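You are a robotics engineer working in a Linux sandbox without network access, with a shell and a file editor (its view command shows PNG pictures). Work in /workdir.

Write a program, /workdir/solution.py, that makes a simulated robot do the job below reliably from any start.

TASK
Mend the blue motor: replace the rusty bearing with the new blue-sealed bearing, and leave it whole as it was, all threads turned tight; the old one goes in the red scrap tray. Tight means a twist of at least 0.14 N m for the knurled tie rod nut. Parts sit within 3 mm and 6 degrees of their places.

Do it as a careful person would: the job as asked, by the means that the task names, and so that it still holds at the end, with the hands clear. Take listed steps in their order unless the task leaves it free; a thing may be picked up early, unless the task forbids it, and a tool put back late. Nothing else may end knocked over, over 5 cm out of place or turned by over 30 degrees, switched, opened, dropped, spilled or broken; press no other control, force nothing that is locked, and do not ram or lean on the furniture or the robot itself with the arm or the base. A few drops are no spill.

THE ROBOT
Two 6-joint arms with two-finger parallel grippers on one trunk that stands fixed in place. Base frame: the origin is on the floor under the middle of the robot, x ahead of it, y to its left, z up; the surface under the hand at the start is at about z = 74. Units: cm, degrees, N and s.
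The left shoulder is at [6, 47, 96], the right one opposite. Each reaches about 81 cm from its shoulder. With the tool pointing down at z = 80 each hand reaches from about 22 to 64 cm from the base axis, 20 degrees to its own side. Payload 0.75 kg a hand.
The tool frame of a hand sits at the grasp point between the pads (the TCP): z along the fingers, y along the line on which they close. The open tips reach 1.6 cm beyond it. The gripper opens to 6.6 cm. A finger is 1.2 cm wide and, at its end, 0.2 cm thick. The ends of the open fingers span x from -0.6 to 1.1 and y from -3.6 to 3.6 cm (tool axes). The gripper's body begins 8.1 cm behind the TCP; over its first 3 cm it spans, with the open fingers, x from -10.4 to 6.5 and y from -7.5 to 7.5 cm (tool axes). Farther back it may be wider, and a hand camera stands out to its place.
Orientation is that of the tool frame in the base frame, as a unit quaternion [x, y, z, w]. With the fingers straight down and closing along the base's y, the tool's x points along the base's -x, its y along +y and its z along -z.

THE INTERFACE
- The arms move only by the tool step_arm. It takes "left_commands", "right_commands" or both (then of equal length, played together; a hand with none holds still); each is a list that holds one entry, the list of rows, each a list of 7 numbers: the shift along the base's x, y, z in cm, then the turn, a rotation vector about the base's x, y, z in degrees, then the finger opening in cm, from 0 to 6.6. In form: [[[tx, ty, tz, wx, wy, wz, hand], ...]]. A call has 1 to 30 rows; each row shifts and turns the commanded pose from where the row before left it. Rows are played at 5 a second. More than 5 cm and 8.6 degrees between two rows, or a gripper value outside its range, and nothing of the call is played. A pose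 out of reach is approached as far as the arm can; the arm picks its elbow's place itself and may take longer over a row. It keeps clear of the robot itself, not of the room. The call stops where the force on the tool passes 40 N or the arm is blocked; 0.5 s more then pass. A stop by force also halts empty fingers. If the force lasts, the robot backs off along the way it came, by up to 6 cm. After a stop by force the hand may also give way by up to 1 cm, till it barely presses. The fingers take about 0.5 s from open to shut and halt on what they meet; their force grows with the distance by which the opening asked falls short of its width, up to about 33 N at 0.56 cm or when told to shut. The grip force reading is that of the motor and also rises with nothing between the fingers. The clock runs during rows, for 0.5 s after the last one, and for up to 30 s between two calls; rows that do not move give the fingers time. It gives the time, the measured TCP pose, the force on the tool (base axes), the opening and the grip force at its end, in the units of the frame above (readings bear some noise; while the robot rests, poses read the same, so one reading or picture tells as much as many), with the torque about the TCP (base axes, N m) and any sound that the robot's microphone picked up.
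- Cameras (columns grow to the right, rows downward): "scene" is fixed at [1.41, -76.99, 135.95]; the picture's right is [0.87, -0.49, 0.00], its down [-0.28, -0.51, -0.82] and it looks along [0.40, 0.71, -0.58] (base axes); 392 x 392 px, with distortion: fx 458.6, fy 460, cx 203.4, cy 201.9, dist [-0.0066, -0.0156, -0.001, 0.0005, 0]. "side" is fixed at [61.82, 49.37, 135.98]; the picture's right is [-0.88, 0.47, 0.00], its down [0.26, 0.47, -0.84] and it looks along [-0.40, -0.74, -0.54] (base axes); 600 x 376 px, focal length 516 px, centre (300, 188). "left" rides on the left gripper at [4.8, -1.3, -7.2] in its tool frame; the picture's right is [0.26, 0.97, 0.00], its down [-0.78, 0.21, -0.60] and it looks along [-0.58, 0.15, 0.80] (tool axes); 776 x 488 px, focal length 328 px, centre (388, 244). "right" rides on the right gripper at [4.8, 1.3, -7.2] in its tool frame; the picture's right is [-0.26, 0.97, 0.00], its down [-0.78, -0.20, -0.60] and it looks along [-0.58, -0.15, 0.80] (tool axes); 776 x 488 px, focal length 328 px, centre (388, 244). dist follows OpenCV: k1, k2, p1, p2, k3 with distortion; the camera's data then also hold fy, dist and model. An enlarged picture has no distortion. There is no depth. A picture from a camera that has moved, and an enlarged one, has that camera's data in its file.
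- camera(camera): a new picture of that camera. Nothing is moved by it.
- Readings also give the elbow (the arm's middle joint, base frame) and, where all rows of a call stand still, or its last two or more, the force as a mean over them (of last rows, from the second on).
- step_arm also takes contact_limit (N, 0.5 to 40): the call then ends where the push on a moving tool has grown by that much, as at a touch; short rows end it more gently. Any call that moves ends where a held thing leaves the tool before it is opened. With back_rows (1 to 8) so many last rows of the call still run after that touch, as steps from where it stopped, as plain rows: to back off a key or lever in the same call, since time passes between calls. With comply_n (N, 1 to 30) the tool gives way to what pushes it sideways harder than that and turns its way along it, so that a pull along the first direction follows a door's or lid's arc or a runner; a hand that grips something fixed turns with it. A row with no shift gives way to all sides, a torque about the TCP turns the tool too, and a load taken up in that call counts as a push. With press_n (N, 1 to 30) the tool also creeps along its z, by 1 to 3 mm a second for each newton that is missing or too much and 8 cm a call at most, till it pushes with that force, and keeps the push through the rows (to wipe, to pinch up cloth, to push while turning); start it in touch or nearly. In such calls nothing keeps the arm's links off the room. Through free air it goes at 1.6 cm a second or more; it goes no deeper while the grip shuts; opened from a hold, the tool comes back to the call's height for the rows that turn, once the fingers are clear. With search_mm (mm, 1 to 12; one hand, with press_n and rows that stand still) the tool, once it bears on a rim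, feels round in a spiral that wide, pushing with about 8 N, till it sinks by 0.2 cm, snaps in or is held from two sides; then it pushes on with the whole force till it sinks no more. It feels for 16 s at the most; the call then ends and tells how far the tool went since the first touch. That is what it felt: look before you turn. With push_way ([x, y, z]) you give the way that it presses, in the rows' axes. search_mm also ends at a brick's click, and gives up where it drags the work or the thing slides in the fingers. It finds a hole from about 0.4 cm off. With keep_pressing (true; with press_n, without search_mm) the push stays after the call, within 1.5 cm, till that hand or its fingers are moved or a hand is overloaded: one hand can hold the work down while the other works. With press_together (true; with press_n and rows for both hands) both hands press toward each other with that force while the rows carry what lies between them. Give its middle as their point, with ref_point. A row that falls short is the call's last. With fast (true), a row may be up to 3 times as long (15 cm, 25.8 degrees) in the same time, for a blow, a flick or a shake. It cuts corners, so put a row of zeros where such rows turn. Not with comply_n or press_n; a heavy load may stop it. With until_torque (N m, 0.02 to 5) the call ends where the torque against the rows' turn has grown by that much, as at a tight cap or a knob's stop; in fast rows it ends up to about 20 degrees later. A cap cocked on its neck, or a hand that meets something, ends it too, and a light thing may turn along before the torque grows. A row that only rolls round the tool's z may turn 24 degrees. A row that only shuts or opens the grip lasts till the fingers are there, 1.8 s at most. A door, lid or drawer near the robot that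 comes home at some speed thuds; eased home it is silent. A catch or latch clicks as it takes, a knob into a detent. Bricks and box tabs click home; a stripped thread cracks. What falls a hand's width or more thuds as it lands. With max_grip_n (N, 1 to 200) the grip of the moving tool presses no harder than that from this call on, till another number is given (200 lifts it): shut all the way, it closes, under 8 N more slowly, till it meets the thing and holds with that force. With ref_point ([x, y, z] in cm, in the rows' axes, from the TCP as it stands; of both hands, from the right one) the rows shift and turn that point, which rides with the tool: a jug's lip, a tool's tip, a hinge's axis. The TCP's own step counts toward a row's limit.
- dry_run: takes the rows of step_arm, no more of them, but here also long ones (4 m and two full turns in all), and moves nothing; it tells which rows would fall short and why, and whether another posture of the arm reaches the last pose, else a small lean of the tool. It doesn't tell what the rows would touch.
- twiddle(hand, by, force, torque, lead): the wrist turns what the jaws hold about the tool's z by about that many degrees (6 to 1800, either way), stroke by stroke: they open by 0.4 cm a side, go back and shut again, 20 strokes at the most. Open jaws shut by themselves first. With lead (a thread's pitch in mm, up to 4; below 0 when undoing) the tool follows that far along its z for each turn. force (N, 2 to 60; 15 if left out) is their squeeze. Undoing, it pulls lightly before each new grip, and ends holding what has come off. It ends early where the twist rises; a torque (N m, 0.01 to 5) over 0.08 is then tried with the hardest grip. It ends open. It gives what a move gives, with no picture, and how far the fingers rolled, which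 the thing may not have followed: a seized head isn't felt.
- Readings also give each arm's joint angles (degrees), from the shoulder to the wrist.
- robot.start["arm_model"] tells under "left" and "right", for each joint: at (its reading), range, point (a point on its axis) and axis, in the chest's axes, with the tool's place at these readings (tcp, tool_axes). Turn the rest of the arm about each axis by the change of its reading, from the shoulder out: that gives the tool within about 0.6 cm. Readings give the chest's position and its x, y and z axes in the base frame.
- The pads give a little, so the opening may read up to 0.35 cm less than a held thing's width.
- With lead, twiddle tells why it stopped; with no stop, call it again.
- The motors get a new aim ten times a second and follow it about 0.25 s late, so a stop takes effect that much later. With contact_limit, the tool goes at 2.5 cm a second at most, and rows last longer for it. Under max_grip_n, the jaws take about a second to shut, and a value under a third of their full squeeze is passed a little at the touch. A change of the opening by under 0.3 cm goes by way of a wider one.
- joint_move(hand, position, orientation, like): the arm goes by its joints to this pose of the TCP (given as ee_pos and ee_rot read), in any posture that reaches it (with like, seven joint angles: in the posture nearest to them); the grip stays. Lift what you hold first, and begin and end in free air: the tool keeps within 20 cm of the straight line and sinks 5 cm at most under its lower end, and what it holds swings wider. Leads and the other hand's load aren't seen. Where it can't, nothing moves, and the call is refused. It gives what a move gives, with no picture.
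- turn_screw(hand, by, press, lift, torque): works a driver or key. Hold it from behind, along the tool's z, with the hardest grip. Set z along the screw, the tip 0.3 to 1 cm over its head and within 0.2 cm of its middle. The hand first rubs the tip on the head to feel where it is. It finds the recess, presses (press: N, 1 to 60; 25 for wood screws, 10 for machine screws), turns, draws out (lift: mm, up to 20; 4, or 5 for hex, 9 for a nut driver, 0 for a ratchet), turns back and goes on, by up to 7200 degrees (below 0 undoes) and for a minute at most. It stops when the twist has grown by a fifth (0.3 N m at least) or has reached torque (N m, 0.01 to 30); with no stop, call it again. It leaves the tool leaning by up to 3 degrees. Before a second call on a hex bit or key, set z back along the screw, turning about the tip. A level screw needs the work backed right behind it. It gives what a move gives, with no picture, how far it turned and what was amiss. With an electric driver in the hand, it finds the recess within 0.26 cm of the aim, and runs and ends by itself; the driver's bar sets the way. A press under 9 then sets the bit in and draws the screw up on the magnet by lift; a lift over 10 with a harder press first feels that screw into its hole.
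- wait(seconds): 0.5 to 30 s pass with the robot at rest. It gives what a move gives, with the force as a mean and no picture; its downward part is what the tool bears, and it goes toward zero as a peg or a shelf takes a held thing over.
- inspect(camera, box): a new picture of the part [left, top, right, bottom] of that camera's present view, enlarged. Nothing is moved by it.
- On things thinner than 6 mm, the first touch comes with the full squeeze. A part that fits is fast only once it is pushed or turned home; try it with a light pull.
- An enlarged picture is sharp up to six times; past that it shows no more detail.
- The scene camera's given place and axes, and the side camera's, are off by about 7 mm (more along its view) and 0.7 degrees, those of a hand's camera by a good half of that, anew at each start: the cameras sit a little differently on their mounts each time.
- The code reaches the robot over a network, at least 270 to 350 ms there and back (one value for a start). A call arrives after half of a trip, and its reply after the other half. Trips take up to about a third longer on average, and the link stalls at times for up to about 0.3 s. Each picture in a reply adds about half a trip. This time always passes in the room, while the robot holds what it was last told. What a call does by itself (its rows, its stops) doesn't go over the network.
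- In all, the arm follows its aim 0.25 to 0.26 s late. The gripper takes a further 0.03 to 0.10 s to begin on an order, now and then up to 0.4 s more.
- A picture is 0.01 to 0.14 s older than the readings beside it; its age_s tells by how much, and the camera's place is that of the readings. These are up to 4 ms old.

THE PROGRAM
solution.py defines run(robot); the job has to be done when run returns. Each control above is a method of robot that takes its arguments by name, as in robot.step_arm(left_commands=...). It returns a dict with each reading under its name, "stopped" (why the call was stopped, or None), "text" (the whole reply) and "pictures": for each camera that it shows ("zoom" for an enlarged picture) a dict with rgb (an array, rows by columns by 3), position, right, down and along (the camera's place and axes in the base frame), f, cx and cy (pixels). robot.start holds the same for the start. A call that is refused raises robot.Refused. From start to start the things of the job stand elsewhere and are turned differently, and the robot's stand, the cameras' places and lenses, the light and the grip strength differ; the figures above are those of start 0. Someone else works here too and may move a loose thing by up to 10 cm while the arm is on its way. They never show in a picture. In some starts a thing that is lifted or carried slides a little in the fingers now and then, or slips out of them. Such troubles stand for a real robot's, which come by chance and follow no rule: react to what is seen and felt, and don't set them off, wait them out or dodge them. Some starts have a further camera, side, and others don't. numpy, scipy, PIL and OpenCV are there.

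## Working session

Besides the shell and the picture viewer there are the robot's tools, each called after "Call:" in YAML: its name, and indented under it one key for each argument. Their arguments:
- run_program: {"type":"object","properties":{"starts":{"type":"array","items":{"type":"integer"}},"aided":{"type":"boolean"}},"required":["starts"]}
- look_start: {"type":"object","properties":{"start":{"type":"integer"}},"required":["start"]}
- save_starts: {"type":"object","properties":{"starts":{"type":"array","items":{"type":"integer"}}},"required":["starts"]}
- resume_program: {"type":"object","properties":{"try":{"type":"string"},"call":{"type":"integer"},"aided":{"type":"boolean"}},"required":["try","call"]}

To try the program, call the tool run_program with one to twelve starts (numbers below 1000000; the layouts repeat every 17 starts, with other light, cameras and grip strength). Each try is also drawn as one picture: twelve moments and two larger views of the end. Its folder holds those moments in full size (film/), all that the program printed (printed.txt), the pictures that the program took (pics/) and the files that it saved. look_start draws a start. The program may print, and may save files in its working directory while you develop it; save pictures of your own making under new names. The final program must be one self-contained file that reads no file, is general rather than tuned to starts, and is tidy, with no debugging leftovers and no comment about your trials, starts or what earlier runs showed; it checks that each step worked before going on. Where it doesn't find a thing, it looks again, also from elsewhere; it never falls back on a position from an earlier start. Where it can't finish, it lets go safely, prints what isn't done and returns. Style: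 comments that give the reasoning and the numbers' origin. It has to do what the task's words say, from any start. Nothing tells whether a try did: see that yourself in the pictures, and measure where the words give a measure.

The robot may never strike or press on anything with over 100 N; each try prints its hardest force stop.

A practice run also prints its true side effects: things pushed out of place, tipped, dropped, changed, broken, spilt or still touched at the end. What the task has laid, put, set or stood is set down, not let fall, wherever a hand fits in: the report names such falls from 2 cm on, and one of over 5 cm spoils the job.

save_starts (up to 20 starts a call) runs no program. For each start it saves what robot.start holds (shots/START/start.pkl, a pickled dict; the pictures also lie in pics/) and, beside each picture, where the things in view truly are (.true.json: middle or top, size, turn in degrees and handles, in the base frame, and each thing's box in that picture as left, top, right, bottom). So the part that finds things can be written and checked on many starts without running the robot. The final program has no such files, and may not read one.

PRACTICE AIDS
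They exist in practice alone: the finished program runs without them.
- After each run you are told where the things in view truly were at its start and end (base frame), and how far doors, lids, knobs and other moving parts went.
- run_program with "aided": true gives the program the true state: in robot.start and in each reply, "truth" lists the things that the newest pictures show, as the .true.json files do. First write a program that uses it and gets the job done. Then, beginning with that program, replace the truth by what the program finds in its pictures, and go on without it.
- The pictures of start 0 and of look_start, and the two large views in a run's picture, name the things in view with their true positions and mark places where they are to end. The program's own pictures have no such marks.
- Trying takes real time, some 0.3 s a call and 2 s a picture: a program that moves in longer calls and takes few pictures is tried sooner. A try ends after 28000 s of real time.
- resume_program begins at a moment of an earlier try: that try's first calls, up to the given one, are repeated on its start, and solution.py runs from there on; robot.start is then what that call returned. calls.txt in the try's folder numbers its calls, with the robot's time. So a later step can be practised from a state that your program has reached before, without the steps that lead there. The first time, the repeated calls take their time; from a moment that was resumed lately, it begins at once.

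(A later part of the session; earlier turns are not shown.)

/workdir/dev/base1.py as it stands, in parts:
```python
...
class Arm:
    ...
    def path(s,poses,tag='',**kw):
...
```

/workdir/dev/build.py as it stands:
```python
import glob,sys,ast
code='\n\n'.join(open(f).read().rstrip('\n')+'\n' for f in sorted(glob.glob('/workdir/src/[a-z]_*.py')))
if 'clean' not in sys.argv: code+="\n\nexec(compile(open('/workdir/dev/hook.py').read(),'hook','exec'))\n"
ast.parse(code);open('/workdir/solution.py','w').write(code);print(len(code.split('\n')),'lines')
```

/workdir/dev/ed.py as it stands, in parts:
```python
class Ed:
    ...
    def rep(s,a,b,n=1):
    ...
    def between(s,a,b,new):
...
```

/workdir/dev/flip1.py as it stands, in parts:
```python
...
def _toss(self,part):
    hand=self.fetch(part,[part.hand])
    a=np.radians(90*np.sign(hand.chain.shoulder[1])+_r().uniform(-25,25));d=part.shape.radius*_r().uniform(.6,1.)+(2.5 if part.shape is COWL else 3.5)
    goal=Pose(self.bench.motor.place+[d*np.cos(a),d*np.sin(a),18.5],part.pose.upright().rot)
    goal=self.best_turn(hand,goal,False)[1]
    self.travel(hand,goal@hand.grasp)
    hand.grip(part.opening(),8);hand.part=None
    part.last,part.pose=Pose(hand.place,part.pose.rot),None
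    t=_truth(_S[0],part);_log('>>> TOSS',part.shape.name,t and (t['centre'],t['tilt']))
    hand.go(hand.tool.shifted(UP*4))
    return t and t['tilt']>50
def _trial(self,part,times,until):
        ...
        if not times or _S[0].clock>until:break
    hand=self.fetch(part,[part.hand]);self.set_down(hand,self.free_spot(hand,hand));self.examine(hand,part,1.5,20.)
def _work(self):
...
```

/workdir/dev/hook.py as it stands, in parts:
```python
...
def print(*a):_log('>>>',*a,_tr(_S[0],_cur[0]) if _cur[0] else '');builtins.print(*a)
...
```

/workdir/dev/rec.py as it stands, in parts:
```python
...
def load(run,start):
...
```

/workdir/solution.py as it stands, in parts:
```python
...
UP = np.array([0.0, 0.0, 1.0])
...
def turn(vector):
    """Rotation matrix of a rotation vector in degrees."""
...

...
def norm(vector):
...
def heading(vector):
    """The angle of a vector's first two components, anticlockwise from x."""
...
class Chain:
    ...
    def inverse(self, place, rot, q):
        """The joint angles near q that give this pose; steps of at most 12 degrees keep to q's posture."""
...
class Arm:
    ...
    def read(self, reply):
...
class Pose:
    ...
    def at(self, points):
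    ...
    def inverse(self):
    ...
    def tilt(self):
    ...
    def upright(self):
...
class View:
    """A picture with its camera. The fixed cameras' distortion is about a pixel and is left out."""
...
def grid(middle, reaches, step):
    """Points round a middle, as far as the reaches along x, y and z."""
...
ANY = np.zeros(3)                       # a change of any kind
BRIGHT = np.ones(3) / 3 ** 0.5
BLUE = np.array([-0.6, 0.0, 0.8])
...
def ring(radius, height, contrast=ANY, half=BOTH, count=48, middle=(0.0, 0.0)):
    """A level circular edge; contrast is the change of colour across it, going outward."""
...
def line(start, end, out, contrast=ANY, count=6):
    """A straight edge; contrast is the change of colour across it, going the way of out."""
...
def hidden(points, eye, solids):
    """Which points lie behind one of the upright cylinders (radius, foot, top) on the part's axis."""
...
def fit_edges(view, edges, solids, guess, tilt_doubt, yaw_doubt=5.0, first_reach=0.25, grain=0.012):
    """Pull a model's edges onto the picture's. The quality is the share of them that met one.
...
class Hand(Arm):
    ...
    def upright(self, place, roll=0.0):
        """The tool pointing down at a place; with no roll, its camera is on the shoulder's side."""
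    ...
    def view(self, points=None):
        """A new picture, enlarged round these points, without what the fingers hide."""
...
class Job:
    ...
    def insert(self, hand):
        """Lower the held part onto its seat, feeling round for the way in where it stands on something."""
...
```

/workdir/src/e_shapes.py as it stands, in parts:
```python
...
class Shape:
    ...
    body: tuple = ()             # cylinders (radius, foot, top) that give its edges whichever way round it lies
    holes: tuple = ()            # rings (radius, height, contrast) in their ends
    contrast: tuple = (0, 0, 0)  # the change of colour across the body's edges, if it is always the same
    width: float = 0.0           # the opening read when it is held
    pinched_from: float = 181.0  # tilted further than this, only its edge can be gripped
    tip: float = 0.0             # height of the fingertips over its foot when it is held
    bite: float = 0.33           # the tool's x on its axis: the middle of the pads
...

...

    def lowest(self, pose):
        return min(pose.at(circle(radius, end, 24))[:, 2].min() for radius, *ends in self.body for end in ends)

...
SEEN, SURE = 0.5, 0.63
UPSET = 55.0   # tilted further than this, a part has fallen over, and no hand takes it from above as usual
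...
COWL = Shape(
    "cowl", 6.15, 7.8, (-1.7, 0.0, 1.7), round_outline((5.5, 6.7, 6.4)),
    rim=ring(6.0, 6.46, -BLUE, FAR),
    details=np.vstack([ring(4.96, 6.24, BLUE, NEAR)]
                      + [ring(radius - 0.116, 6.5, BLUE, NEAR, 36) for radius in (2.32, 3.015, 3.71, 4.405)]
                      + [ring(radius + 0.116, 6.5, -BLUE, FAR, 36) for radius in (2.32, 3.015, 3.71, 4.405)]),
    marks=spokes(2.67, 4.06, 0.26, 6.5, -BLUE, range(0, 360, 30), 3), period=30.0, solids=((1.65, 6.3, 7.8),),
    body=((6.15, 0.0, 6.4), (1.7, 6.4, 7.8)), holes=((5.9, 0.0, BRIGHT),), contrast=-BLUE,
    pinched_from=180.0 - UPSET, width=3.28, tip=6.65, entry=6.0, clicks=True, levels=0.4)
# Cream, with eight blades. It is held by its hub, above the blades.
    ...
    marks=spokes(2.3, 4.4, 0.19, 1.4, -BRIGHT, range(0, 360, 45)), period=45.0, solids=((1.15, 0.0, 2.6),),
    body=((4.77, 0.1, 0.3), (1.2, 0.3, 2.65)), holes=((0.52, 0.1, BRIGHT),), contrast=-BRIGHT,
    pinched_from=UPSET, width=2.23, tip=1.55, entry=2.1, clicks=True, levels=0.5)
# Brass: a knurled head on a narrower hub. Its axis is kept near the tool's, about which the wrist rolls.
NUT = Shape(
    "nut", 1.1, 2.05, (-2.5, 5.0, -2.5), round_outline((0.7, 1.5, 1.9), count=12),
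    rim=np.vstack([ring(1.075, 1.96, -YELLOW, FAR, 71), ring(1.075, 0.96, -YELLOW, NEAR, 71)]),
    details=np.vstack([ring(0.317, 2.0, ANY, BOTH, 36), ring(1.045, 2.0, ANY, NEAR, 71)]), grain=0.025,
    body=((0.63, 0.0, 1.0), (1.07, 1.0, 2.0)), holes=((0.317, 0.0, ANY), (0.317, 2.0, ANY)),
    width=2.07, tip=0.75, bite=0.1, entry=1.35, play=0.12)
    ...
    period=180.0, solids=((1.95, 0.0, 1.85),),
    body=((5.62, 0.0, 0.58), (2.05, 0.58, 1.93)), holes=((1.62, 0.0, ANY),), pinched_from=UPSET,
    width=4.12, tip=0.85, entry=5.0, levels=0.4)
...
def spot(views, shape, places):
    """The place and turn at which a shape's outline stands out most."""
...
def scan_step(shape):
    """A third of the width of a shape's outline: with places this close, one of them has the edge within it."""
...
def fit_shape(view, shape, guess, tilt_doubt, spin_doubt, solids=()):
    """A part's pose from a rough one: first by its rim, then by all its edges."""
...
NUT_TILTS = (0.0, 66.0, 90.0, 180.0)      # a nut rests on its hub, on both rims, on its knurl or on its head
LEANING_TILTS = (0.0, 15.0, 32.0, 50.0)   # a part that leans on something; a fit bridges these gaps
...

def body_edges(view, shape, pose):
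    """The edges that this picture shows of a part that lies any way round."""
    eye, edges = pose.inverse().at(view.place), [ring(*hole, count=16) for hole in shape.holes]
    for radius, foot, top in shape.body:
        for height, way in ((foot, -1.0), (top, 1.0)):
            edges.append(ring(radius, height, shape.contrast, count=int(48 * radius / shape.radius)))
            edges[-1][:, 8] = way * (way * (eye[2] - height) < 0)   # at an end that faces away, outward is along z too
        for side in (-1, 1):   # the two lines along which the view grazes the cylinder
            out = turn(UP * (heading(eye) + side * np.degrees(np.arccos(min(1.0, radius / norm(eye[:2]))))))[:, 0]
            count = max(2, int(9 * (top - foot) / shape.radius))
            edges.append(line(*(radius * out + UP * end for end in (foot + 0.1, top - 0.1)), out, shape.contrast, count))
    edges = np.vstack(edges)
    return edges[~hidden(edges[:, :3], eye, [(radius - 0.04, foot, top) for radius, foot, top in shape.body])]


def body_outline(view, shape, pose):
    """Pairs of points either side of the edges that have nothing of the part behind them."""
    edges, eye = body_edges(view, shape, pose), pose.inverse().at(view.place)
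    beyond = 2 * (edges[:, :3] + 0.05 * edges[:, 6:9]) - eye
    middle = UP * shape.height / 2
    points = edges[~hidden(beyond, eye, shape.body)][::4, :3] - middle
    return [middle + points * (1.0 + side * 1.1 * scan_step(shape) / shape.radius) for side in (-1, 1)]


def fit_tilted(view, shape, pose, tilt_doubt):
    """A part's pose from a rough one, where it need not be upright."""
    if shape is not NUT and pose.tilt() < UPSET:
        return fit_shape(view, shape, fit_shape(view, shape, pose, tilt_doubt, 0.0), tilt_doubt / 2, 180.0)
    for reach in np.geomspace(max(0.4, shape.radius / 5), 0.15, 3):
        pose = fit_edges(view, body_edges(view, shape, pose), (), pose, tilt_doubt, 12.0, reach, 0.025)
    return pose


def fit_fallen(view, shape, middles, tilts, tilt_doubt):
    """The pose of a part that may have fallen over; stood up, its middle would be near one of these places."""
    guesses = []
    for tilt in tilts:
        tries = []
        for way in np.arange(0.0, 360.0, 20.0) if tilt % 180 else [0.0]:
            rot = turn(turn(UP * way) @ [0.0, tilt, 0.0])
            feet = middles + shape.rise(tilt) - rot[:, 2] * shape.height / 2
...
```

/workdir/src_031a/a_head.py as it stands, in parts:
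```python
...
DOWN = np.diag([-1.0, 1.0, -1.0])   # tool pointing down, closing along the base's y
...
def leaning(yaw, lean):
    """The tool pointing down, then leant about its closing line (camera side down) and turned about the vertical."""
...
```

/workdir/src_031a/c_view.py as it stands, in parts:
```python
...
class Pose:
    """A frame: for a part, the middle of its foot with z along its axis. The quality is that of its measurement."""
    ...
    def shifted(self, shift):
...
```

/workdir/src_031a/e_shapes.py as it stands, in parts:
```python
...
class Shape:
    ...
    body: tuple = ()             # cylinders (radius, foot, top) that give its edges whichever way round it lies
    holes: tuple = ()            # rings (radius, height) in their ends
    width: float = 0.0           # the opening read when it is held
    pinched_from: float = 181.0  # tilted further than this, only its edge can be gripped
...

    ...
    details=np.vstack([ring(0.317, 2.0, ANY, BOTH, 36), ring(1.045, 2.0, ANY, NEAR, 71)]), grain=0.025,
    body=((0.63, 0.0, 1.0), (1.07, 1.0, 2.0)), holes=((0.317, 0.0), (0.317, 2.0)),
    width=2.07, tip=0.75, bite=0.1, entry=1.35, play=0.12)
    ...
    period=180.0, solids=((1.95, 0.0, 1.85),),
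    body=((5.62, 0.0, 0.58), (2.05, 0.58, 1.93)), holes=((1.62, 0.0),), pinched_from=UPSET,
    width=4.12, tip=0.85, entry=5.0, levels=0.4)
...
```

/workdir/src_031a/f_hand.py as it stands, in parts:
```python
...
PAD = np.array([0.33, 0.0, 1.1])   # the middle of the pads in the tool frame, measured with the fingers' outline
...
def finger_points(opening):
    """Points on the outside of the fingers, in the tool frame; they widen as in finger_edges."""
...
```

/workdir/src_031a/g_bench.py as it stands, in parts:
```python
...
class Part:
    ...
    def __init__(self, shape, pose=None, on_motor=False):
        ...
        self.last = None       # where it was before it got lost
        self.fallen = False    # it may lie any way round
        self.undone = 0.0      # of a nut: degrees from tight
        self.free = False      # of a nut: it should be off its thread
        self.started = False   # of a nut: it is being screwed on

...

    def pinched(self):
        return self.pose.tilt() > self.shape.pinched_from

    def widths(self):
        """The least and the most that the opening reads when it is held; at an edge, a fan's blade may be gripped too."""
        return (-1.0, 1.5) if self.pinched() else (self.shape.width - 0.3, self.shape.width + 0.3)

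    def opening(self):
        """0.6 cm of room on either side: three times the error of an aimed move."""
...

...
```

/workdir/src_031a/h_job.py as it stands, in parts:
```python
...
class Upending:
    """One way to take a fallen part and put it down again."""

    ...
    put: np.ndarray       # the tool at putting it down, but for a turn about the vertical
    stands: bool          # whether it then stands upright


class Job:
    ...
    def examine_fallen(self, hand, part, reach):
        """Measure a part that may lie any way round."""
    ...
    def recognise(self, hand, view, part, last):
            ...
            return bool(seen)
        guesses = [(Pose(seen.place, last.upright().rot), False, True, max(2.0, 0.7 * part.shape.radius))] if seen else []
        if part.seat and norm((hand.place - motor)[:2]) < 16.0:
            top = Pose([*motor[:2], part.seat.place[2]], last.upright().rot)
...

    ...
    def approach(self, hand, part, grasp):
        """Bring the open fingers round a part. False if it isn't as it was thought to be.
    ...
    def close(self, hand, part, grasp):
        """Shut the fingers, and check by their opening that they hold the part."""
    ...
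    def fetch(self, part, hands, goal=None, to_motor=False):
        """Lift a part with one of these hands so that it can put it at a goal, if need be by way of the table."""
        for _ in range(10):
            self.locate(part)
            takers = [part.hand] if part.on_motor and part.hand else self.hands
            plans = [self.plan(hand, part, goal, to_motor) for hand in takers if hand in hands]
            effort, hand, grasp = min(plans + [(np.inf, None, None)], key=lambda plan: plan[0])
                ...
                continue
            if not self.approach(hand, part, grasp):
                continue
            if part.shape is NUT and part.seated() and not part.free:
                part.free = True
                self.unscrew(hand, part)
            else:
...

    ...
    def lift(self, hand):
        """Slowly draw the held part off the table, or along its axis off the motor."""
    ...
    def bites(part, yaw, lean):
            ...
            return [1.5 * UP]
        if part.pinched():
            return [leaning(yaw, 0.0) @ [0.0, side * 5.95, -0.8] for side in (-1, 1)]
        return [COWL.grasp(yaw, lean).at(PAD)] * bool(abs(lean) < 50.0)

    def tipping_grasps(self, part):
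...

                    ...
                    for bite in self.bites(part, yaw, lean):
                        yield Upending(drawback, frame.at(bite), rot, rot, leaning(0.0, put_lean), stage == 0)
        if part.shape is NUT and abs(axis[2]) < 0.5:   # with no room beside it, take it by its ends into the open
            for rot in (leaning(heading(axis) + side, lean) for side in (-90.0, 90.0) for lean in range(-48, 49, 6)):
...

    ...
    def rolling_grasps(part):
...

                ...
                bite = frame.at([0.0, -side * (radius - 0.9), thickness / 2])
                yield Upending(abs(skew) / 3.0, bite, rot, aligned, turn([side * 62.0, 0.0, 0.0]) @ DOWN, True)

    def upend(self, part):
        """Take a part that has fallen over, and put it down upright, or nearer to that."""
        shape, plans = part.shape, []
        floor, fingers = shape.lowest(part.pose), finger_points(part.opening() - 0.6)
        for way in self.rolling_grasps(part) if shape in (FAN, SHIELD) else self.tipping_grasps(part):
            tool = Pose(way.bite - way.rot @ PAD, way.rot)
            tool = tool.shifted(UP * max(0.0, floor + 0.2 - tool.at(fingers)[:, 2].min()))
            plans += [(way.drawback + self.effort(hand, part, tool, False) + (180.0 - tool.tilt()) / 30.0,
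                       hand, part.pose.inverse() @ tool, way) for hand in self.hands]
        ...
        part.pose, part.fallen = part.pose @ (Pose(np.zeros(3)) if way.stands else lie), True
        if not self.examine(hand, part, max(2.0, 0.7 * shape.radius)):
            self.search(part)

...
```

```bash
cd /workdir; python3 - <<'E'
import sys;sys.path.insert(0,'/workdir/dev')
from ed import Ed
with Ed('src/e_shapes.py') as e:
    e.rep('''    holes: tuple = ()            # rings (radius, height, contrast) in their ends
    contrast: tuple = (0, 0, 0)  # the change of colour across the body's edges, if it is always the same
''','''    holes: tuple = ()            # rings (radius, height) in their ends
''')
    e.rep('''    body=((6.15, 0.0, 6.4), (1.7, 6.4, 7.8)), holes=((5.9, 0.0, BRIGHT),), contrast=-BLUE,
    pinched_from=180.0 - UPSET, width=3.28,''','''    body=((6.1, 0.0, 6.35), (1.65, 6.35, 7.7)), holes=((5.9, 0.0), (5.05, 6.46)),
    width=3.28,''')
    e.rep('''    body=((4.77, 0.1, 0.3), (1.2, 0.3, 2.65)), holes=((0.52, 0.1, BRIGHT),), contrast=-BRIGHT,
    pinched_from=UPSET, width=2.23,''','''    body=((4.77, 0.1, 0.3), (1.2, 0.3, 2.65)), holes=((0.52, 0.1),),
    width=2.23,''')
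    e.rep('''holes=((0.317, 0.0, ANY), (0.317, 2.0, ANY)),''','''holes=((0.317, 0.0), (0.317, 2.0)),''')
    e.rep('''holes=((1.62, 0.0, ANY),), pinched_from=UPSET,''','''holes=((1.62, 0.0),),''')
    e.rep('''    pinched_from: float = 181.0  # tilted further than this, only its edge can be gripped
''','')
    e.between('def body_edges(view','def fit_fallen(','''def body_edges(view, shape, pose):
    """The edges that this picture shows of a part that lies any way round, and which of them form its outline."""
    eye, edges = pose.inverse().at(view.place), []
    for radius, foot, top in shape.body:
        for height, way in ((foot, -1.0), (top, 1.0)):
            if CONCAVE or radius > shape.radius * 0.9 or abs(height - shape.height / 2) > shape.height / 2 - 0.15:
                edges.append(ring(radius, height, count=int(48 * radius / shape.radius)))
                edges[-1][:, 8] = way * (way * (eye[2] - height) < 0)   # where the end faces away, so does outward
        for side in (-1, 1) if top - foot > 0.5 else ():   # the two lines along which the view grazes the cylinder
            out = turn(UP * (heading(eye) + side * np.degrees(np.arccos(min(1.0, radius / norm(eye[:2]))))))[:, 0]
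            count = max(2, int(9 * (top - foot) / shape.radius))
            edges.append(line(radius * out + UP * (foot + 0.1), radius * out + UP * (top - 0.1), out, count=count))
    edges = np.vstack(edges + [ring(*hole, count=20) for hole in shape.holes])
    edges = edges[~hidden(edges[:, :3], eye, [(radius - 0.04, foot, top) for radius, foot, top in shape.body])]
    # Just beside the outline, the line of sight passes the part. Only there is the change of colour known.
    outline = ~hidden(2 * (edges[:, :3] + 0.05 * edges[:, 6:9]) - eye, eye, shape.body)
    edges[outline, 9:12] = shape.rim[0, 9:12] * DIRECTED
    return edges, outline


def body_outline(view, shape, pose):
    """Pairs of points either side of the outline."""
    edges, outline = body_edges(view, shape, pose)
    middle = UP * shape.height / 2
    points = edges[outline][::4, :3] - middle
    return [middle + points * (1.0 + side * 1.1 * scan_step(shape) / shape.radius) for side in (-1, 1)]

CONCAVE, DIRECTED, FIRST = False, 1.0, True
def fit_tilted(view, shape, pose, tilt_doubt):
    """A part's pose from a rough one, where it need not be upright."""
    if shape is not NUT and pose.tilt() < UPSET:
        return fit_shape(view, shape, fit_shape(view, shape, pose, tilt_doubt, 0.0), tilt_doubt / 2, 180.0)
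    # The outline comes first: from afar, the edges within it would be taken for one another.
    for reach in np.geomspace(max(0.4, shape.radius / 5), 0.25, 3):
        edges, outline = body_edges(view, shape, pose)
        pose = fit_edges(view, edges[outline | (not FIRST)], (), pose, tilt_doubt, 12.0, reach, 0.025)
    grain = max(0.025, shape.radius / 150)   # cylinders are only a rough model of the larger parts
    return fit_edges(view, body_edges(view, shape, pose)[0], (), pose, tilt_doubt, 12.0, 0.15, grain)


''')
E
python3 dev/build.py
cat > dev/n4.py <<'E'
import json,glob,sys,pickle,collections
exec(open('/workdir/solution.py').read().split("exec(compile")[0])
O=pickle.load(open('/tmp/nuts.pkl','rb'))
if len(sys.argv)>1:exec(sys.argv[1])
C=collections.Counter();Q=collections.defaultdict(list)
for o in O:
    t=o['t']['tilt']
    if t<10 and o['i']%3:continue
    v=View(dict(o['pic'],rgb=cv2.imdecode(o['pic']['rgb'],1)[...,::-1]));c=np.array(o['t']['centre']);top=c[2]>76
    mid=spot([v],NUT,grid(c-UP,[2,2,0],.2)).place+UP
    f=fit_fallen(v,NUT,grid(mid,[1,1,2 if top else .5],.26),LEANING_TILTS+NUT_TILTS[1:] if top else NUT_TILTS,10. if top else 2.0)
    k='unsure' if f.quality<SURE else 'ok' if abs(f.tilt()-t)<15 else 'WRONG'
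    C[(int(round(t/30)*30),k)]+=1;Q[int(round(t/30)*30)].append(f.quality)
    if k=='WRONG':print(o['d'],o['i'],t,'%.0f q%.2f'%(f.tilt(),f.quality),end='; ')
print('\n',sys.argv[1:],sorted(C.items()),{k:round(float(np.median(q)),2) for k,q in Q.items()})
E
export OMP_NUM_THREADS=1 OPENBLAS_NUM_THREADS=1
(timeout 570 python3 dev/n4.py "pass" > /tmp/a.txt 2>&1 &  timeout 570 python3 dev/n4.py "CONCAVE=True;DIRECTED=0;FIRST=False" > /tmp/b.txt 2>&1; wait); cat /tmp/a.txt /tmp/b.txt
```

```text
1787 lines
026_start65 68 34 5 q0.77; 
 ['pass'] [((0, 'ok'), 31), ((30, 'WRONG'), 1), ((30, 'ok'), 19), ((60, 'ok'), 21), ((90, 'ok'), 33), ((180, 'ok'), 15), ((180, 'unsure'), 4)] {90: 0.9, 180: 0.92, 30: 0.98, 60: 0.93, 0: 0.96}
026_start54 52 67 179 q0.65; 
 ['CONCAVE=True;DIRECTED=0;FIRST=False'] [((0, 'ok'), 31), ((30, 'ok'), 20), ((60, 'WRONG'), 1), ((60, 'ok'), 19), ((60, 'unsure'), 1), ((90, 'ok'), 31), ((90, 'unsure'), 2), ((180, 'ok'), 16), ((180, 'unsure'), 3)] {90: 0.87, 180: 0.86, 30: 0.95, 60: 0.93, 0: 0.96}
```

```bash
cd /workdir; tail -32 runs/031_start139/log.txt | sed -E 's/slant\[[^]]*\] //; s/fits\[.*//' | cut -c1-170
```

```text
      [168 t289] examine cowl -> True [34.33 18.28 79.92] y-47.1 t90.3 q0.80 T[35.9, 19.3, 80.2] y-49.0 t90 pic72 
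  [168 t289] upend [cowl]
        [172 t298] examine_fallen cowl -> True [39.   21.75 80.6 ] y132.3 t89.6 q0.78 T[35.9, 19.3, 80.2] y-49.0 t90 pic73 
      [172 t298] examine cowl -> True [39.   21.75 80.6 ] y132.3 t89.6 q0.78 T[35.9, 19.3, 80.2] y-49.0 t90 pic73 
    [172 t298] approach cowl -> False 
  [172 t298] upend [cowl]
        [179 t317] examine_fallen cowl -> True [41.1  20.36 80.06] y130.7 t91.0 q0.67 T[35.9, 19.3, 80.2] y-49.0 t90 pic74 
      [179 t317] examine cowl -> True [41.1  20.36 80.06] y130.7 t91.0 q0.67 T[35.9, 19.3, 80.2] y-49.0 t90 pic74 
    [179 t317] approach cowl -> False 
  [179 t317] upend [cowl]
        [183 t324] examine_fallen cowl -> True [40.97 20.38 79.85] y130.9 t90.8 q0.68 T[35.9, 19.3, 80.2] y-49.0 t90 pic75 
      [183 t324] examine cowl -> True [40.97 20.38 79.85] y130.9 t90.8 q0.68 T[35.9, 19.3, 80.2] y-49.0 t90 pic75 
        [185 t328] examine_fallen cowl -> True [40.67 20.72 79.72] y129.6 t88.8 q0.74 T[35.9, 19.3, 80.2] y-49.0 t90 pic76 
      [185 t328] examine cowl -> True [40.67 20.72 79.72] y129.6 t88.8 q0.74 T[35.9, 19.3, 80.2] y-49.0 t90 pic76 
    [189 t336] approach cowl -> True roll -25 lean 46.9 stretch 55.9 miss [-0.05 -0.07  0.05]
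    [191 t340] set_down [right,[ 50.29 -19.29  74.25] y-60.0 t0.0 q1.00]
      [198 t358] sink cowl -> 0.72 F[-1. -2.  9.] T[49.4, -19.1, 78.0] y-178.0 t1
      [200 t361] release cowl -> None F[-1.  1. -6.] T[49.5, -19.0, 77.9] y-178.0 t0
      [201 t361] examine_fallen cowl -> True [ 50.78 -18.89  75.04] y-57.3 t4.1 q0.99 T[49.5, -19.0, 77.9] y-178.0 t0 pic77 
    [201 t361] examine cowl -> True [ 50.78 -18.89  75.04] y-57.3 t4.1 q0.99 T[49.5, -19.0, 77.9] y-178.0 t0 pic77 
>>> RECOVERED cowl T[49.5, -19.0, 77.9] y-178.0 t0
    [204 t369] examine_fallen cowl -> True [ 49.54 -19.28  74.16] y-55.7 t0.2 q0.95 T[49.5, -19.0, 77.9] y-178.0 t0 pic78 
  [204 t369] examine cowl -> True [ 49.54 -19.28  74.16] y-55.7 t0.2 q0.95 T[49.5, -19.0, 77.9] y-178.0 t0 pic78 
  [206 t372] examine cowl -> True [ 49.47 -19.28  74.15] y-56.3 t0.0 q0.91 T[49.5, -19.0, 77.9] y-178.0 t0 pic79 
[207 t375] approach cowl -> True roll 1 lean 0.2 stretch 52.4 miss [0.02 0.03 0.11]
>>> Giving up: 'NoneType' object has no attribute 'place' T[49.4, -19.0, 79.1] y-178.0 t0
[209 t379] let_go [right]
  [209 t379] set_down [right,[ 50.29 -19.29  74.25] y-60.0 t0.0 q1.00]
    [217 t392] sink cowl -> -0.02 F[-1. -1. 13.] T[50.4, -18.9, 77.9] y178.0 t0
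    [219 t395] release cowl -> None F[ 0.  0. -6.] T[50.4, -18.9, 77.9] y178.0 t0
>>> Not done: remove the fan, remove the nut, remove the nut, remove the end shield, scrap the rusty bearing, fit the new bearing, fit the end shield, fit the nut, fit th
END t 404.2 calls 222 pics 80 cpu 44
```

```bash
cd /workdir; python3 - <<'E'
import sys;sys.path.insert(0,'/workdir/dev')
from ed import Ed
with Ed('src/e_shapes.py') as e:
    e.rep('''CONCAVE, DIRECTED, FIRST = False, 1.0, True
''','''
''')
    e.rep(' * DIRECTED','')
    e.rep('edges[outline | (not FIRST)]','edges[outline]')
    e.rep('''            if CONCAVE or radius > shape.radius * 0.9 or abs(height - shape.height / 2) > shape.height / 2 - 0.15:
''','''            if not any(wider > radius and height in ends for wider, *ends in shape.body):   # an inner corner is faint
''')
with Ed('src/g_bench.py') as e:
    e.rep('''        self.fallen = False    # it may lie any way round
''','''        self.fallen = False    # it may lie any way round
        self.pinched = False   # it has fallen over, and is taken by its thin edge
''')
    e.between('    def pinched(self):','    def opening(self):','''    def widths(self):
        """The least and the most that the opening reads when it is held; a pinch may take in a blade or a rib."""
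        return (-1.0, 1.5) if self.pinched else (self.shape.width - 0.3, self.shape.width + 0.3)

''')
with Ed('src/h_job.py') as e:
    e.rep('''    stands: bool          # whether it then stands upright
''','''    stands: bool          # whether it then stands upright
    pinch: bool = False   # whether it is taken by its thin edge
''')
    e.rep('''        guesses = [(Pose(seen.place, last.upright().rot), False, True, max(2.0, 0.7 * part.shape.radius))] if seen else []
''','''        guesses = [(Pose(seen.place, last.upright().rot), False, True, part.shape.stray())] if seen else []
''')
    e.rep("max(2.0, 0.7 * shape.radius)","shape.stray()")
    e.rep('''        for _ in range(10):
            if not part.pose:
''','''        for _ in range(10):
            part.pinched = False
            if not part.pose:
''')
    e.rep('''        if part.pinched():
            return [leaning''','''        if abs(lean) > 180.0 - UPSET:
            return [leaning''')
    e.rep("* bool(abs(lean) < 50.0)","* bool(abs(lean) < UPSET)")
    e.rep('''                        yield Upending(drawback, frame.at(bite), rot, rot, leaning(0.0, put_lean), stage == 0)
''','''                        yield Upending(drawback, frame.at(bite), rot, rot, leaning(0.0, put_lean), stage == 0,
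                                       part.shape is COWL and abs(lean) > UPSET)
''')
    e.rep("turn([side * 62.0, 0.0, 0.0]) @ DOWN, True)","turn([side * 62.0, 0.0, 0.0]) @ DOWN, True, True)")
    e.rep('''        shape, plans = part.shape, []
        floor, fingers = shape.lowest(part.pose), finger_points(part.opening() - 0.6)
''','''        shape, floor, plans = part.shape, part.shape.lowest(part.pose), []
''')
    e.rep('''            tool = Pose(way.bite - way.rot @ PAD, way.rot)
            tool = tool.shifted(UP * max(0.0, floor + 0.2 - tool.at(fingers)[:, 2].min()))
''','''            tool, part.pinched = Pose(way.bite - way.rot @ PAD, way.rot), way.pinch
            tool = tool.shifted(UP * max(0.0, floor + 0.2 - tool.at(finger_points(part.opening() - 0.6))[:, 2].min()))
''')
    e.rep('''        if not self.approach(hand, part, grasp):
            return
        self.close(hand, part, grasp)
        self.lift(hand)
''','''        part.pinched = way.pinch
        if not self.approach(hand, part, grasp):
            return
        self.close(hand, part, grasp)
        self.lift(hand)
''')
with Ed('src/e_shapes.py') as e:
    e.rep('''    def lowest(self, pose):
''','''    def stray(self):
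        """How far a fallen part may lie from where it was put, or from where its outline was spotted."""
        return max(2.0, 0.7 * self.radius)

    def lowest(self, pose):
''')
E
sed -i 's/hand=self.fetch(part,\[part.hand\])$/hand=self.fetch(part,[part.hand],part.seat or part.pose,True) if part.seat and not part.on_motor else self.fetch(part,[part.hand])/; s/    hand=self.fetch(part,\[part.hand\]);self.set_down/    hand=self.fetch(part,self.hands);self.set_down/' dev/flip1.py
echo "flip1 cowl fan" > dev/mode.txt; python3 dev/build.py; grep -E ' w-?[0-9]' runs/031_start137/spy.txt | awk '$1>=53 && $1<=58' | cut -c1-200
```

```text
1792 lines
53 l t95.6 n5 [-0.36, 0.07, 0.03, 0.5, 0.43, 0.21] 0.0  -> [38.22, 47.09, 81.91] F[1.85, -0.77, -0.11] Tz0.01 w0.41 g33.1   T[42.9, 49.3, 78.1] y-24.0 t172
54 l t97.6 n6 [-0.07, 0.11, 1.79, 0.06, 0.03, -0.11] 0.0  -> [38.19, 47.21, 83.21] F[5.8, -2.4, -6.2] Tz-0.16 w0.41 g32.9   T[42.8, 49.3, 79.3] y-25.0 t172
55 l t102.5 n13 [-0.17, 0.12, 19.24, -0.24, -0.08, -0.03] 0.0  -> [37.96, 47.11, 102.11] F[1.2, 0.0, -5.3] Tz-0.04 w0.41 g33.2   T[43.0, 49.0, 97.8] y-26.0 t173
56 l t105.7 n12 [-0.24, -0.14, -0.78, 16.84, -126.46, 93.45] 0.0  -> [37.96, 47.08, 102.04] F[0.6, -0.2, -1.2] Tz-0.08 w0.4 g32.8   T[31.7, 51.0, 102.8] y-178.0 t87
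57 l t109.4 n14 [19.87, -16.26, 0.56, -7.62, -13.43, -25.68] 0.0  -> [57.72, 30.92, 102.24] F[-9.9, 6.9, -2.7] Tz0.11 w0.4 g33.0   T[54.0, 37.3, 101.2] y152.0 t91
58 l t112.4 n11 [-0.11, 0.03, -20.4, 0.29, 0.69, 0.17] 0.0  -> [57.5, 31.04, 82.28] F[0.7, -1.1, 1.7] Tz0.16 w0.4 g33.1   T[53.2, 37.5, 81.3] y154.0 t91
```

Call:
run_program:
  starts: [136,137,141,143,144,145,146,147]
  aided: true

```text
start 136: the program ran to its end; ended at 1222 s after 658 calls; force stops 0; side effects: none; picture: runs/032_start136/film.png
truly, at the start (base frame, cm): blue-sealed bearing middle [46.6, -11.9, 74.5], turned -38.0 degrees; end shield middle [37.0, 0.0, 85.0], turned -90.0 degrees; cream fan middle [37.0, 0.0, 88.3], turned -90.0 degrees; blue fan cowl middle [37.0, 0.0, 87.5], turned -90.0 degrees; scrap top [32.5, -24.1, 74.4], turned 73.0 degrees; red scrap tray middle [32.5, -24.1, 75.5], turned 73.0 degrees; leaflet middle [64.3, -22.3, 87.3], turned -95.0 degrees
truly, at the end (base frame, cm): blue-sealed bearing middle [46.6, -11.9, 74.5], turned -38.0 degrees; end shield middle [37.0, 0.0, 85.0], turned -90.0 degrees; knurled tie rod nut middle [37.0, 4.5, 85.6], turned -90.0 degrees; knurled tie rod nut middle [37.0, -4.5, 85.6], turned -90.0 degrees; cream fan middle [40.9, 12.1, 77.9], turned 94.0 degrees; blue fan cowl middle [47.5, 16.5, 77.9], turned 101.0 degrees; scrap top [32.5, -24.1, 74.4], turned 73.0 degrees; red scrap tray middle [32.5, -24.1, 75.5], turned 73.0 degrees; leaflet middle [64.3, -22.3, 87.3], turned -95.0 degrees
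Trying to remove the cowl: the cowl can't be stood up
Trying to remove the cowl: the left arm was stopped: stopped in row 13 (left hand): the held thing left the tool; the commanded pose is now the measured one
Trying to remove the fan: the fan is nowhere to be seen
Trying to remove the fan: no hand gets at the fan
Trying to remove the fan: no hand gets at the fan
Trying to remove the fan: no hand gets at the fan
Trying to remove the fan: no hand gets at the fan
Trying to remove the fan: no hand gets at the fan
Giving up: can't remove the fan
Not done: remove the fan, remove the nut, remove the nut, remove the end shield, scrap the rusty bearing, fit the new bearing, fit the end shield, fit the nut, fit the nut, fit the fan, fit the cowl, remove the cowl, remove the fan.

start 137: the program ran to its end; ended at 355 s after 206 calls; force stops 0; side effects: mo cowl was dropped, not set down; picture: runs/032_start137/film.png
truly, at the start (base frame, cm): blue-sealed bearing middle [41.8, -0.6, 74.5], turned 129.0 degrees; cream fan middle [42.0, 15.0, 88.3], turned -90.0 degrees; blue fan cowl middle [42.0, 15.0, 87.5], turned -90.0 degrees; scrap top [35.5, -13.6, 74.4], turned -121.0 degrees; red scrap tray middle [35.5, -13.6, 75.5], turned -121.0 degrees
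truly, at the end (base frame, cm): blue-sealed bearing middle [41.8, -0.6, 74.5], turned 129.0 degrees; end shield middle [42.0, 15.0, 85.0], turned -90.0 degrees; knurled tie rod nut middle [42.0, 19.5, 85.6], turned -90.0 degrees; knurled tie rod nut middle [42.0, 10.5, 85.6], turned -90.0 degrees; cream fan middle [42.0, 15.0, 88.3], turned -90.0 degrees; blue fan cowl middle [70.0, 57.8, 80.2], turned 24.0 degrees; scrap top [35.5, -13.6, 74.4], turned -121.0 degrees; red scrap tray middle [35.5, -13.6, 75.5], turned -121.0 degrees
Trying to remove the cowl: no hand gets at the cowl
Trying to remove the cowl: no hand gets at the cowl
Trying to remove the cowl: no hand gets at the cowl
Trying to remove the cowl: no hand gets at the cowl
Trying to remove the cowl: no hand gets at the cowl
Trying to remove the cowl: no hand gets at the cowl
Giving up: can't remove the cowl
Trying to withdraw the left hand: the left arm doesn't reach there
Trying to withdraw the left hand: the left arm doesn't reach there
Trying to withdraw the left hand: the left arm doesn't reach there
Not done: remove the fan, remove the nut, remove the nut, remove the end shield, scrap the rusty bearing, fit the new bearing, fit the end shield, fit the nut, fit the nut, fit the fan, fit the cowl, remove the cowl, remove the cowl.

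start 141: the program ran to its end; ended at 329 s after 160 calls; force stops 0; side effects: none; picture: runs/032_start141/film.png
truly, at the start (base frame, cm): blue-sealed bearing middle [30.8, -3.1, 74.5], turned 103.0 degrees; knurled tie rod nut middle [37.0, 14.5, 85.6], turned -90.0 degrees; knurled tie rod nut middle [37.0, 5.5, 85.6], turned -90.0 degrees; cream fan middle [37.0, 10.0, 88.3], turned -90.0 degrees; blue fan cowl middle [37.0, 10.0, 87.5], turned -90.0 degrees; scrap top [33.7, -24.9, 74.4], turned -69.0 degrees; red scrap tray middle [33.7, -24.9, 75.5], turned -69.0 degrees
truly, at the end (base frame, cm): blue-sealed bearing middle [30.8, -3.1, 74.5], turned 103.0 degrees; end shield middle [37.0, 10.0, 85.0], turned -90.0 degrees; knurled tie rod nut middle [37.0, 5.5, 85.6], turned -90.0 degrees; cream fan middle [37.0, 10.0, 88.3], turned -90.0 degrees; blue fan cowl middle [45.8, 25.2, 77.9], turned 8.0 degrees; scrap top [33.7, -24.9, 74.4], turned -69.0 degrees; red scrap tray middle [33.7, -24.9, 75.5], turned -69.0 degrees
Trying to remove the cowl: the left arm was stopped: stopped in row 7 (left hand): the held thing left the tool; the commanded pose is now the measured one
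Trying to remove the cowl: the cowl can't be stood up
Giving up: the left arm was stopped: stopped in row 9 (left hand): the held thing left the tool; the commanded pose is now the measured one
Not done: remove the fan, remove the nut, remove the nut, remove the end shield, scrap the rusty bearing, fit the new bearing, fit the end shield, fit the nut, fit the nut, fit the fan, fit the cowl, remove the cowl.

start 143: the program ran to its end; ended at 505 s after 275 calls; force stops 0; side effects: mo fan is still touched; picture: runs/032_start143/film.png
truly, at the start (base frame, cm): blue-sealed bearing middle [44.3, -5.1, 74.5], turned 143.0 degrees; end shield middle [37.0, 10.0, 85.0], turned -90.0 degrees; knurled tie rod nut middle [37.0, 14.5, 85.6], turned -90.0 degrees; knurled tie rod nut middle [37.0, 5.5, 85.6], turned -90.0 degrees; cream fan middle [37.0, 10.0, 88.3], turned -90.0 degrees; blue fan cowl middle [37.0, 10.0, 87.5], turned -90.0 degrees; scrap top [39.4, -21.9, 74.4], turned -124.0 degrees; red scrap tray middle [39.4, -21.9, 75.5], turned -124.0 degrees; leaflet middle [62.5, -17.4, 87.3], turned -98.0 degrees
truly, at the end (base frame, cm): blue-sealed bearing middle [44.3, -5.1, 74.5], turned 143.0 degrees; end shield middle [37.0, 10.0, 85.0], turned -90.0 degrees; knurled tie rod nut middle [37.0, 14.5, 85.6], turned -90.0 degrees; knurled tie rod nut middle [37.0, 5.5, 85.6], turned -90.0 degrees; cream fan middle [39.0, 41.1, 95.3], turned -178.0 degrees; blue fan cowl middle [47.2, 26.0, 77.9], turned -122.0 degrees; scrap top [39.4, -21.9, 74.4], turned -124.0 degrees; red scrap tray middle [39.4, -21.9, 75.5], turned -124.0 degrees; leaflet middle [62.5, -17.4, 87.3], turned -98.0 degrees
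Trying to remove the fan: the left arm stays 18.4 cm off its aim
Trying to remove the fan: the left arm stays 18.3 cm off its aim
Trying to remove the fan: the left arm stays 18.2 cm off its aim
Trying to remove the fan: the left arm stays 18.1 cm off its aim
Trying to remove the fan: the left arm stays 18.0 cm off its aim
Trying to remove the fan: the left arm stays 17.9 cm off its aim
Giving up: can't remove the fan
Trying to withdraw the left hand: the left arm stays 17.8 cm off its aim
Trying to withdraw the left hand: the left arm stays 17.6 cm off its aim
Trying to withdraw the left hand: the left arm stays 17.5 cm off its aim
Not done: remove the fan, remove the nut, remove the nut, remove the end shield, scrap the rusty bearing, fit the new bearing, fit the end shield, fit the nut, fit the nut, fit the fan, fit the cowl, remove the cowl, remove the fan.

start 144: the program ran to its end; ended at 492 s after 278 calls; force stops 0; side effects: none; picture: runs/032_start144/film.png
truly, at the start (base frame, cm): blue-sealed bearing middle [24.7, 2.3, 74.5], turned 5.0 degrees; end shield middle [37.0, 10.0, 85.0], turned -90.0 degrees; knurled tie rod nut middle [37.0, 14.5, 85.6], turned -90.0 degrees; knurled tie rod nut middle [37.0, 5.5, 85.6], turned -90.0 degrees; cream fan middle [37.0, 10.0, 88.3], turned -90.0 degrees; blue fan cowl middle [37.0, 10.0, 87.5], turned -90.0 degrees; scrap top [33.6, -11.6, 74.4], turned 55.0 degrees; red scrap tray middle [33.6, -11.6, 75.5], turned 55.0 degrees; leaflet middle [62.5, -22.9, 87.3], turned -101.0 degrees
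truly, at the end (base frame, cm): blue-sealed bearing middle [24.7, 2.3, 74.5], turned 5.0 degrees; end shield middle [37.0, 10.0, 85.0], turned -90.0 degrees; knurled tie rod nut middle [37.0, 14.5, 85.6], turned -90.0 degrees; knurled tie rod nut middle [37.0, 5.5, 85.6], turned -90.0 degrees; cream fan middle [36.8, 21.1, 75.3], turned 38.0 degrees; blue fan cowl middle [47.3, 26.3, 77.9], turned 42.0 degrees; scrap top [33.6, -11.6, 74.4], turned 55.0 degrees; red scrap tray middle [33.6, -11.6, 75.5], turned 55.0 degrees; leaflet middle [62.5, -22.9, 87.3], turned -101.0 degrees
Trying to remove the fan: the left arm stays 15.0 cm off its aim
Trying to remove the fan: the left arm stays 15.0 cm off its aim
Trying to remove the fan: the left arm stays 14.9 cm off its aim
Trying to remove the fan: the left arm stays 14.8 cm off its aim
Trying to remove the fan: the left arm stays 15.1 cm off its aim
Trying to remove the fan: the left arm stays 15.1 cm off its aim
Giving up: can't remove the fan
Trying to withdraw the left hand: the left arm stays 15.0 cm off its aim
Trying to withdraw the left hand: the left arm stays 15.0 cm off its aim
Trying to withdraw the left hand: the left arm stays 14.9 cm off its aim
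Not done: remove the fan, remove the nut, remove the nut, remove the end shield, scrap the rusty bearing, fit the new bearing, fit the end shield, fit the nut, fit the nut, fit the fan, fit the cowl, remove the cowl, remove the fan.

start 145: the program ran to its end; ended at 659 s after 363 calls; force stops 0; side effects: mo fan is still touched; picture: runs/032_start145/film.png
truly, at the start (base frame, cm): blue-sealed bearing middle [43.5, -6.8, 74.5], turned 105.0 degrees; cream fan middle [47.0, 10.0, 88.3], turned -90.0 degrees; blue fan cowl middle [47.0, 10.0, 87.5], turned -90.0 degrees; scrap top [31.6, -17.0, 74.4], turned -102.0 degrees; red scrap tray middle [31.6, -17.0, 75.5], turned -102.0 degrees; red bus ring middle [35.0, 96.0, 76.8], turned -90.0 degrees; blue bus ring middle [51.0, 96.0, 76.8], turned -90.0 degrees
truly, at the end (base frame, cm): blue-sealed bearing middle [43.5, -6.8, 74.5], turned 105.0 degrees; end shield middle [47.0, 10.0, 85.0], turned -90.0 degrees; knurled tie rod nut middle [47.0, 14.5, 85.6], turned -90.0 degrees; knurled tie rod nut middle [47.0, 5.5, 85.6], turned -90.0 degrees; cream fan middle [68.1, 25.6, 98.7], turned -156.0 degrees; blue fan cowl middle [36.9, 26.0, 77.9], turned -134.0 degrees; scrap top [31.6, -17.0, 74.4], turned -102.0 degrees; red scrap tray middle [31.6, -17.0, 75.5], turned -102.0 degrees
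Trying to remove the fan: the left arm stays 19.6 cm off its aim
Trying to remove the fan: the left arm stays 19.7 cm off its aim
Trying to remove the fan: the left arm stays 19.9 cm off its aim
Trying to remove the fan: the left arm stays 20.2 cm off its aim
Trying to remove the fan: the left arm stays 20.3 cm off its aim
Trying to remove the fan: the left arm stays 20.4 cm off its aim
Giving up: can't remove the fan
Trying to withdraw the left hand: the left arm stays 20.5 cm off its aim
Trying to withdraw the left hand: the left arm stays 20.7 cm off its aim
Trying to withdraw the left hand: the left arm stays 20.8 cm off its aim
Not done: remove the fan, remove the nut, remove the nut, remove the end shield, scrap the rusty bearing, fit the new bearing, fit the end shield, fit the nut, fit the nut, fit the fan, fit the cowl, remove the cowl, remove the fan.

start 146: the program ran to its end; ended at 170 s after 93 calls; force stops 0; side effects: none; picture: runs/032_start146/film.png
truly, at the start (base frame, cm): blue-sealed bearing middle [29.2, 12.2, 74.5], turned -115.0 degrees; knurled tie rod nut middle [42.0, 0.5, 85.6], turned -90.0 degrees; cream fan middle [42.0, 5.0, 88.3], turned -90.0 degrees; blue fan cowl middle [42.0, 5.0, 87.5], turned -90.0 degrees; scrap top [36.8, -26.5, 74.4], turned -123.0 degrees; red scrap tray middle [36.8, -26.5, 75.5], turned -123.0 degrees
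truly, at the end (base frame, cm): blue-sealed bearing middle [29.2, 12.2, 74.5], turned -115.0 degrees; end shield middle [42.0, 5.0, 85.0], turned -90.0 degrees; knurled tie rod nut middle [42.0, 9.5, 85.6], turned -90.0 degrees; cream fan middle [42.0, 5.0, 88.3], turned -90.0 degrees; blue fan cowl middle [76.8, 27.9, 77.9], turned 98.0 degrees; scrap top [36.8, -26.5, 74.4], turned -123.0 degrees; red scrap tray middle [36.8, -26.5, 75.5], turned -123.0 degrees
Trying to remove the cowl: the left arm was stopped: stopped in row 11 (left hand): the held thing left the tool; the commanded pose is now the measured one
Giving up: no hand gets at the cowl
Not done: remove the fan, remove the nut, remove the nut, remove the end shield, scrap the rusty bearing, fit the new bearing, fit the end shield, fit the nut, fit the nut, fit the fan, fit the cowl, remove the cowl.

start 147: the program ran to its end; ended at 558 s after 328 calls; force stops 0; side effects: mo fan is still touched; mo cowl was dropped, not set down; picture: runs/032_start147/film.png
truly, at the start (base frame, cm): blue-sealed bearing middle [25.2, 0.2, 74.5], turned -40.0 degrees; end shield middle [42.0, 10.0, 85.0], turned -90.0 degrees; knurled tie rod nut middle [42.0, 14.5, 85.6], turned -90.0 degrees; cream fan middle [42.0, 10.0, 88.3], turned -90.0 degrees; blue fan cowl middle [42.0, 10.0, 87.5], turned -90.0 degrees; scrap top [34.5, -13.2, 74.4], turned 58.0 degrees; red scrap tray middle [34.5, -13.2, 75.5], turned 58.0 degrees
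truly, at the end (base frame, cm): blue-sealed bearing middle [25.2, 0.2, 74.5], turned -40.0 degrees; end shield middle [42.0, 10.0, 85.0], turned -90.0 degrees; knurled tie rod nut middle [42.0, 14.5, 85.6], turned -90.0 degrees; knurled tie rod nut middle [42.0, 5.5, 85.6], turned -90.0 degrees; cream fan middle [37.3, 32.0, 95.9], turned -36.0 degrees; blue fan cowl middle [52.2, 26.1, 77.9], turned -152.0 degrees; scrap top [34.5, -13.2, 74.4], turned 58.0 degrees; red scrap tray middle [34.5, -13.2, 75.5], turned 58.0 degrees; leaflet middle [64.2, -24.6, 87.3], turned -108.0 degrees
Trying to remove the fan: the left arm stays 16.3 cm off its aim
Trying to remove the fan: the left arm stays 16.2 cm off its aim
Trying to remove the fan: the left arm stays 16.1 cm off its aim
Trying to remove the fan: the left arm stays 16.1 cm off its aim
Trying to remove the fan: the left arm stays 16.0 cm off its aim
Trying to remove the fan: the left arm stays 16.0 cm off its aim
Giving up: can't remove the fan
Trying to withdraw the left hand: the left arm stays 16.0 cm off its aim
Trying to withdraw the left hand: the left arm stays 15.9 cm off its aim
Trying to withdraw the left hand: the left arm stays 15.9 cm off its aim
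Not done: remove the nut, remove the nut, remove the end shield, scrap the rusty bearing, fit the new bearing, fit the end shield, fit the nut, fit the nut, fit the fan, fit the cowl, remove the cowl, remove the fan, remove the fan.
```

```bash
cd /workdir; cat > dev/f.sh <<'E'
#!/bin/bash
# f.sh RUN START [from] [n]
grep -E '>>>|upend|examine_fallen.*True|approach|search|set_down|release|make_room' runs/$1_start$2/log.txt | sed -E 's/slant\[[^]]*\] //; s/fits\[.*//; s/^ +//; s/examine_fallen/exf/; s/stopped in row.*measured one/SLIP/; s/ miss \[.*//' | cut -c1-135 | tail -n +${3:-1} | head -${4:-40}
E
chmod +x dev/f.sh; for s in 136 137 141 143 144 145 146 147; do echo "== $s"; grep -E '>>>' runs/032_start$s/log.txt | sed -E 's/stopped in row.*measured one/SLIP/' | cut -c1-120 | awk '!s[substr($0,1,45)]++' | grep -v 'withdraw\|Not done\|Giving'| head -12; done
```

```text
== 136
>>> TOSS cowl ([50.6, 38.7, 77.9], 180)
>>> Trying to remove the cowl: the cowl can't be stood up T[37.1, 20.5, 80.2] y-63.0 t90
>>> RECOVERED cowl T[42.0, 18.2, 77.9] y-46.0 t0
>>> TOSS cowl ([28.4, 33.5, 77.9], 180)
>>> Trying to remove the cowl: the left arm was stopped: SLIP T[32.7, 19.2, 78.0] y-83.0 t174
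>>> RECOVERED cowl T[33.0, 19.4, 77.9] y-83.0 t180
>>> TOSS fan ([40.9, 12.1, 77.9], 125)
>>> Trying to remove the fan: the fan is nowhere to be seen T[40.9, 12.1, 77.9] y94.0 t125
>>> Trying to remove the fan: no hand gets at the fan T[40.9, 12.1, 77.9] y94.0 t125
== 137
>>> TOSS cowl ([55.0, 57.9, 77.9], 0)
>>> TOSS cowl ([40.2, 61.3, 77.9], 0)
>>> TOSS cowl ([59.0, 55.8, 80.2], 90)
>>> Trying to remove the cowl: no hand gets at the cowl T[69.6, 57.6, 80.2] y9.0 t90
== 141
>>> TOSS cowl ([52.2, 41.0, 80.2], 90)
>>> Trying to remove the cowl: the left arm was stopped: SLIP T[46.6, 42.2, 80.2] y171.0 t90
>>> Trying to remove the cowl: the cowl can't be stood up T[35.5, 43.9, 80.2] y-9.0 t90
>>> RECOVERED cowl T[45.3, 24.3, 78.3] y8.0 t4
== 143
>>> TOSS cowl ([26.5, 42.7, 77.9], 180)
>>> RECOVERED cowl T[47.1, 26.4, 77.9] y120.0 t0
>>> TOSS cowl ([32.5, 35.2, 78.0], 177)
>>> RECOVERED cowl T[47.1, 26.4, 77.9] y-119.0 t0
>>> TOSS fan ([38.7, 42.2, 75.3], 180)
>>> Trying to remove the fan: the left arm stays 18.4 cm off its aim T[39.6, 42.1, 95.5] y-177.0 t55
== 144
>>> TOSS cowl ([26.6, 43.9, 77.9], 180)
>>> RECOVERED cowl T[46.1, 25.8, 77.9] y-34.0 t0
>>> TOSS cowl ([38.9, 45.2, 77.9], 180)
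>>> RECOVERED cowl T[46.3, 26.1, 77.9] y40.0 t0
>>> TOSS fan ([36.9, 22.8, 75.3], 180)
>>> Trying to remove the fan: the left arm stays 15.0 cm off its aim T[36.8, 21.1, 75.3] y38.0 t180
== 145
>>> TOSS cowl ([56.5, 37.5, 77.9], 179)
>>> RECOVERED cowl T[36.2, 26.1, 77.9] y-80.0 t0
>>> TOSS cowl ([53.8, 78.9, 78.8], 157)
>>> RECOVERED cowl T[52.7, 27.6, 77.9] y-135.0 t0
>>> TOSS fan ([65.7, 24.2, 75.4], 180)
>>> Trying to remove the fan: the left arm stays 19.6 cm off its aim T[67.3, 24.1, 96.4] y-154.0 t36
== 146
>>> TOSS cowl ([49.0, 44.1, 77.9], 180)
>>> Trying to remove the cowl: the left arm was stopped: SLIP T[76.8, 27.9, 77.9] y98.0 t0
>>> RECOVERED cowl T[76.8, 27.9, 77.9] y98.0 t0
== 147
>>> TOSS cowl ([48.9, 40.0, 77.9], 180)
>>> RECOVERED cowl T[51.8, 24.7, 77.9] y63.0 t0
>>> TOSS cowl ([50.7, 59.2, 77.9], 0)
>>> TOSS cowl ([51.7, 35.0, 78.0], 176)
>>> RECOVERED cowl T[51.8, 24.8, 77.9] y-154.0 t0
>>> TOSS fan ([36.5, 24.6, 75.3], 0)
>>> TOSS fan ([37.1, 32.7, 75.3], 180)
>>> Trying to remove the fan: the left arm stays 16.3 cm off its aim T[37.9, 32.2, 96.0] y-36.0 t57
```

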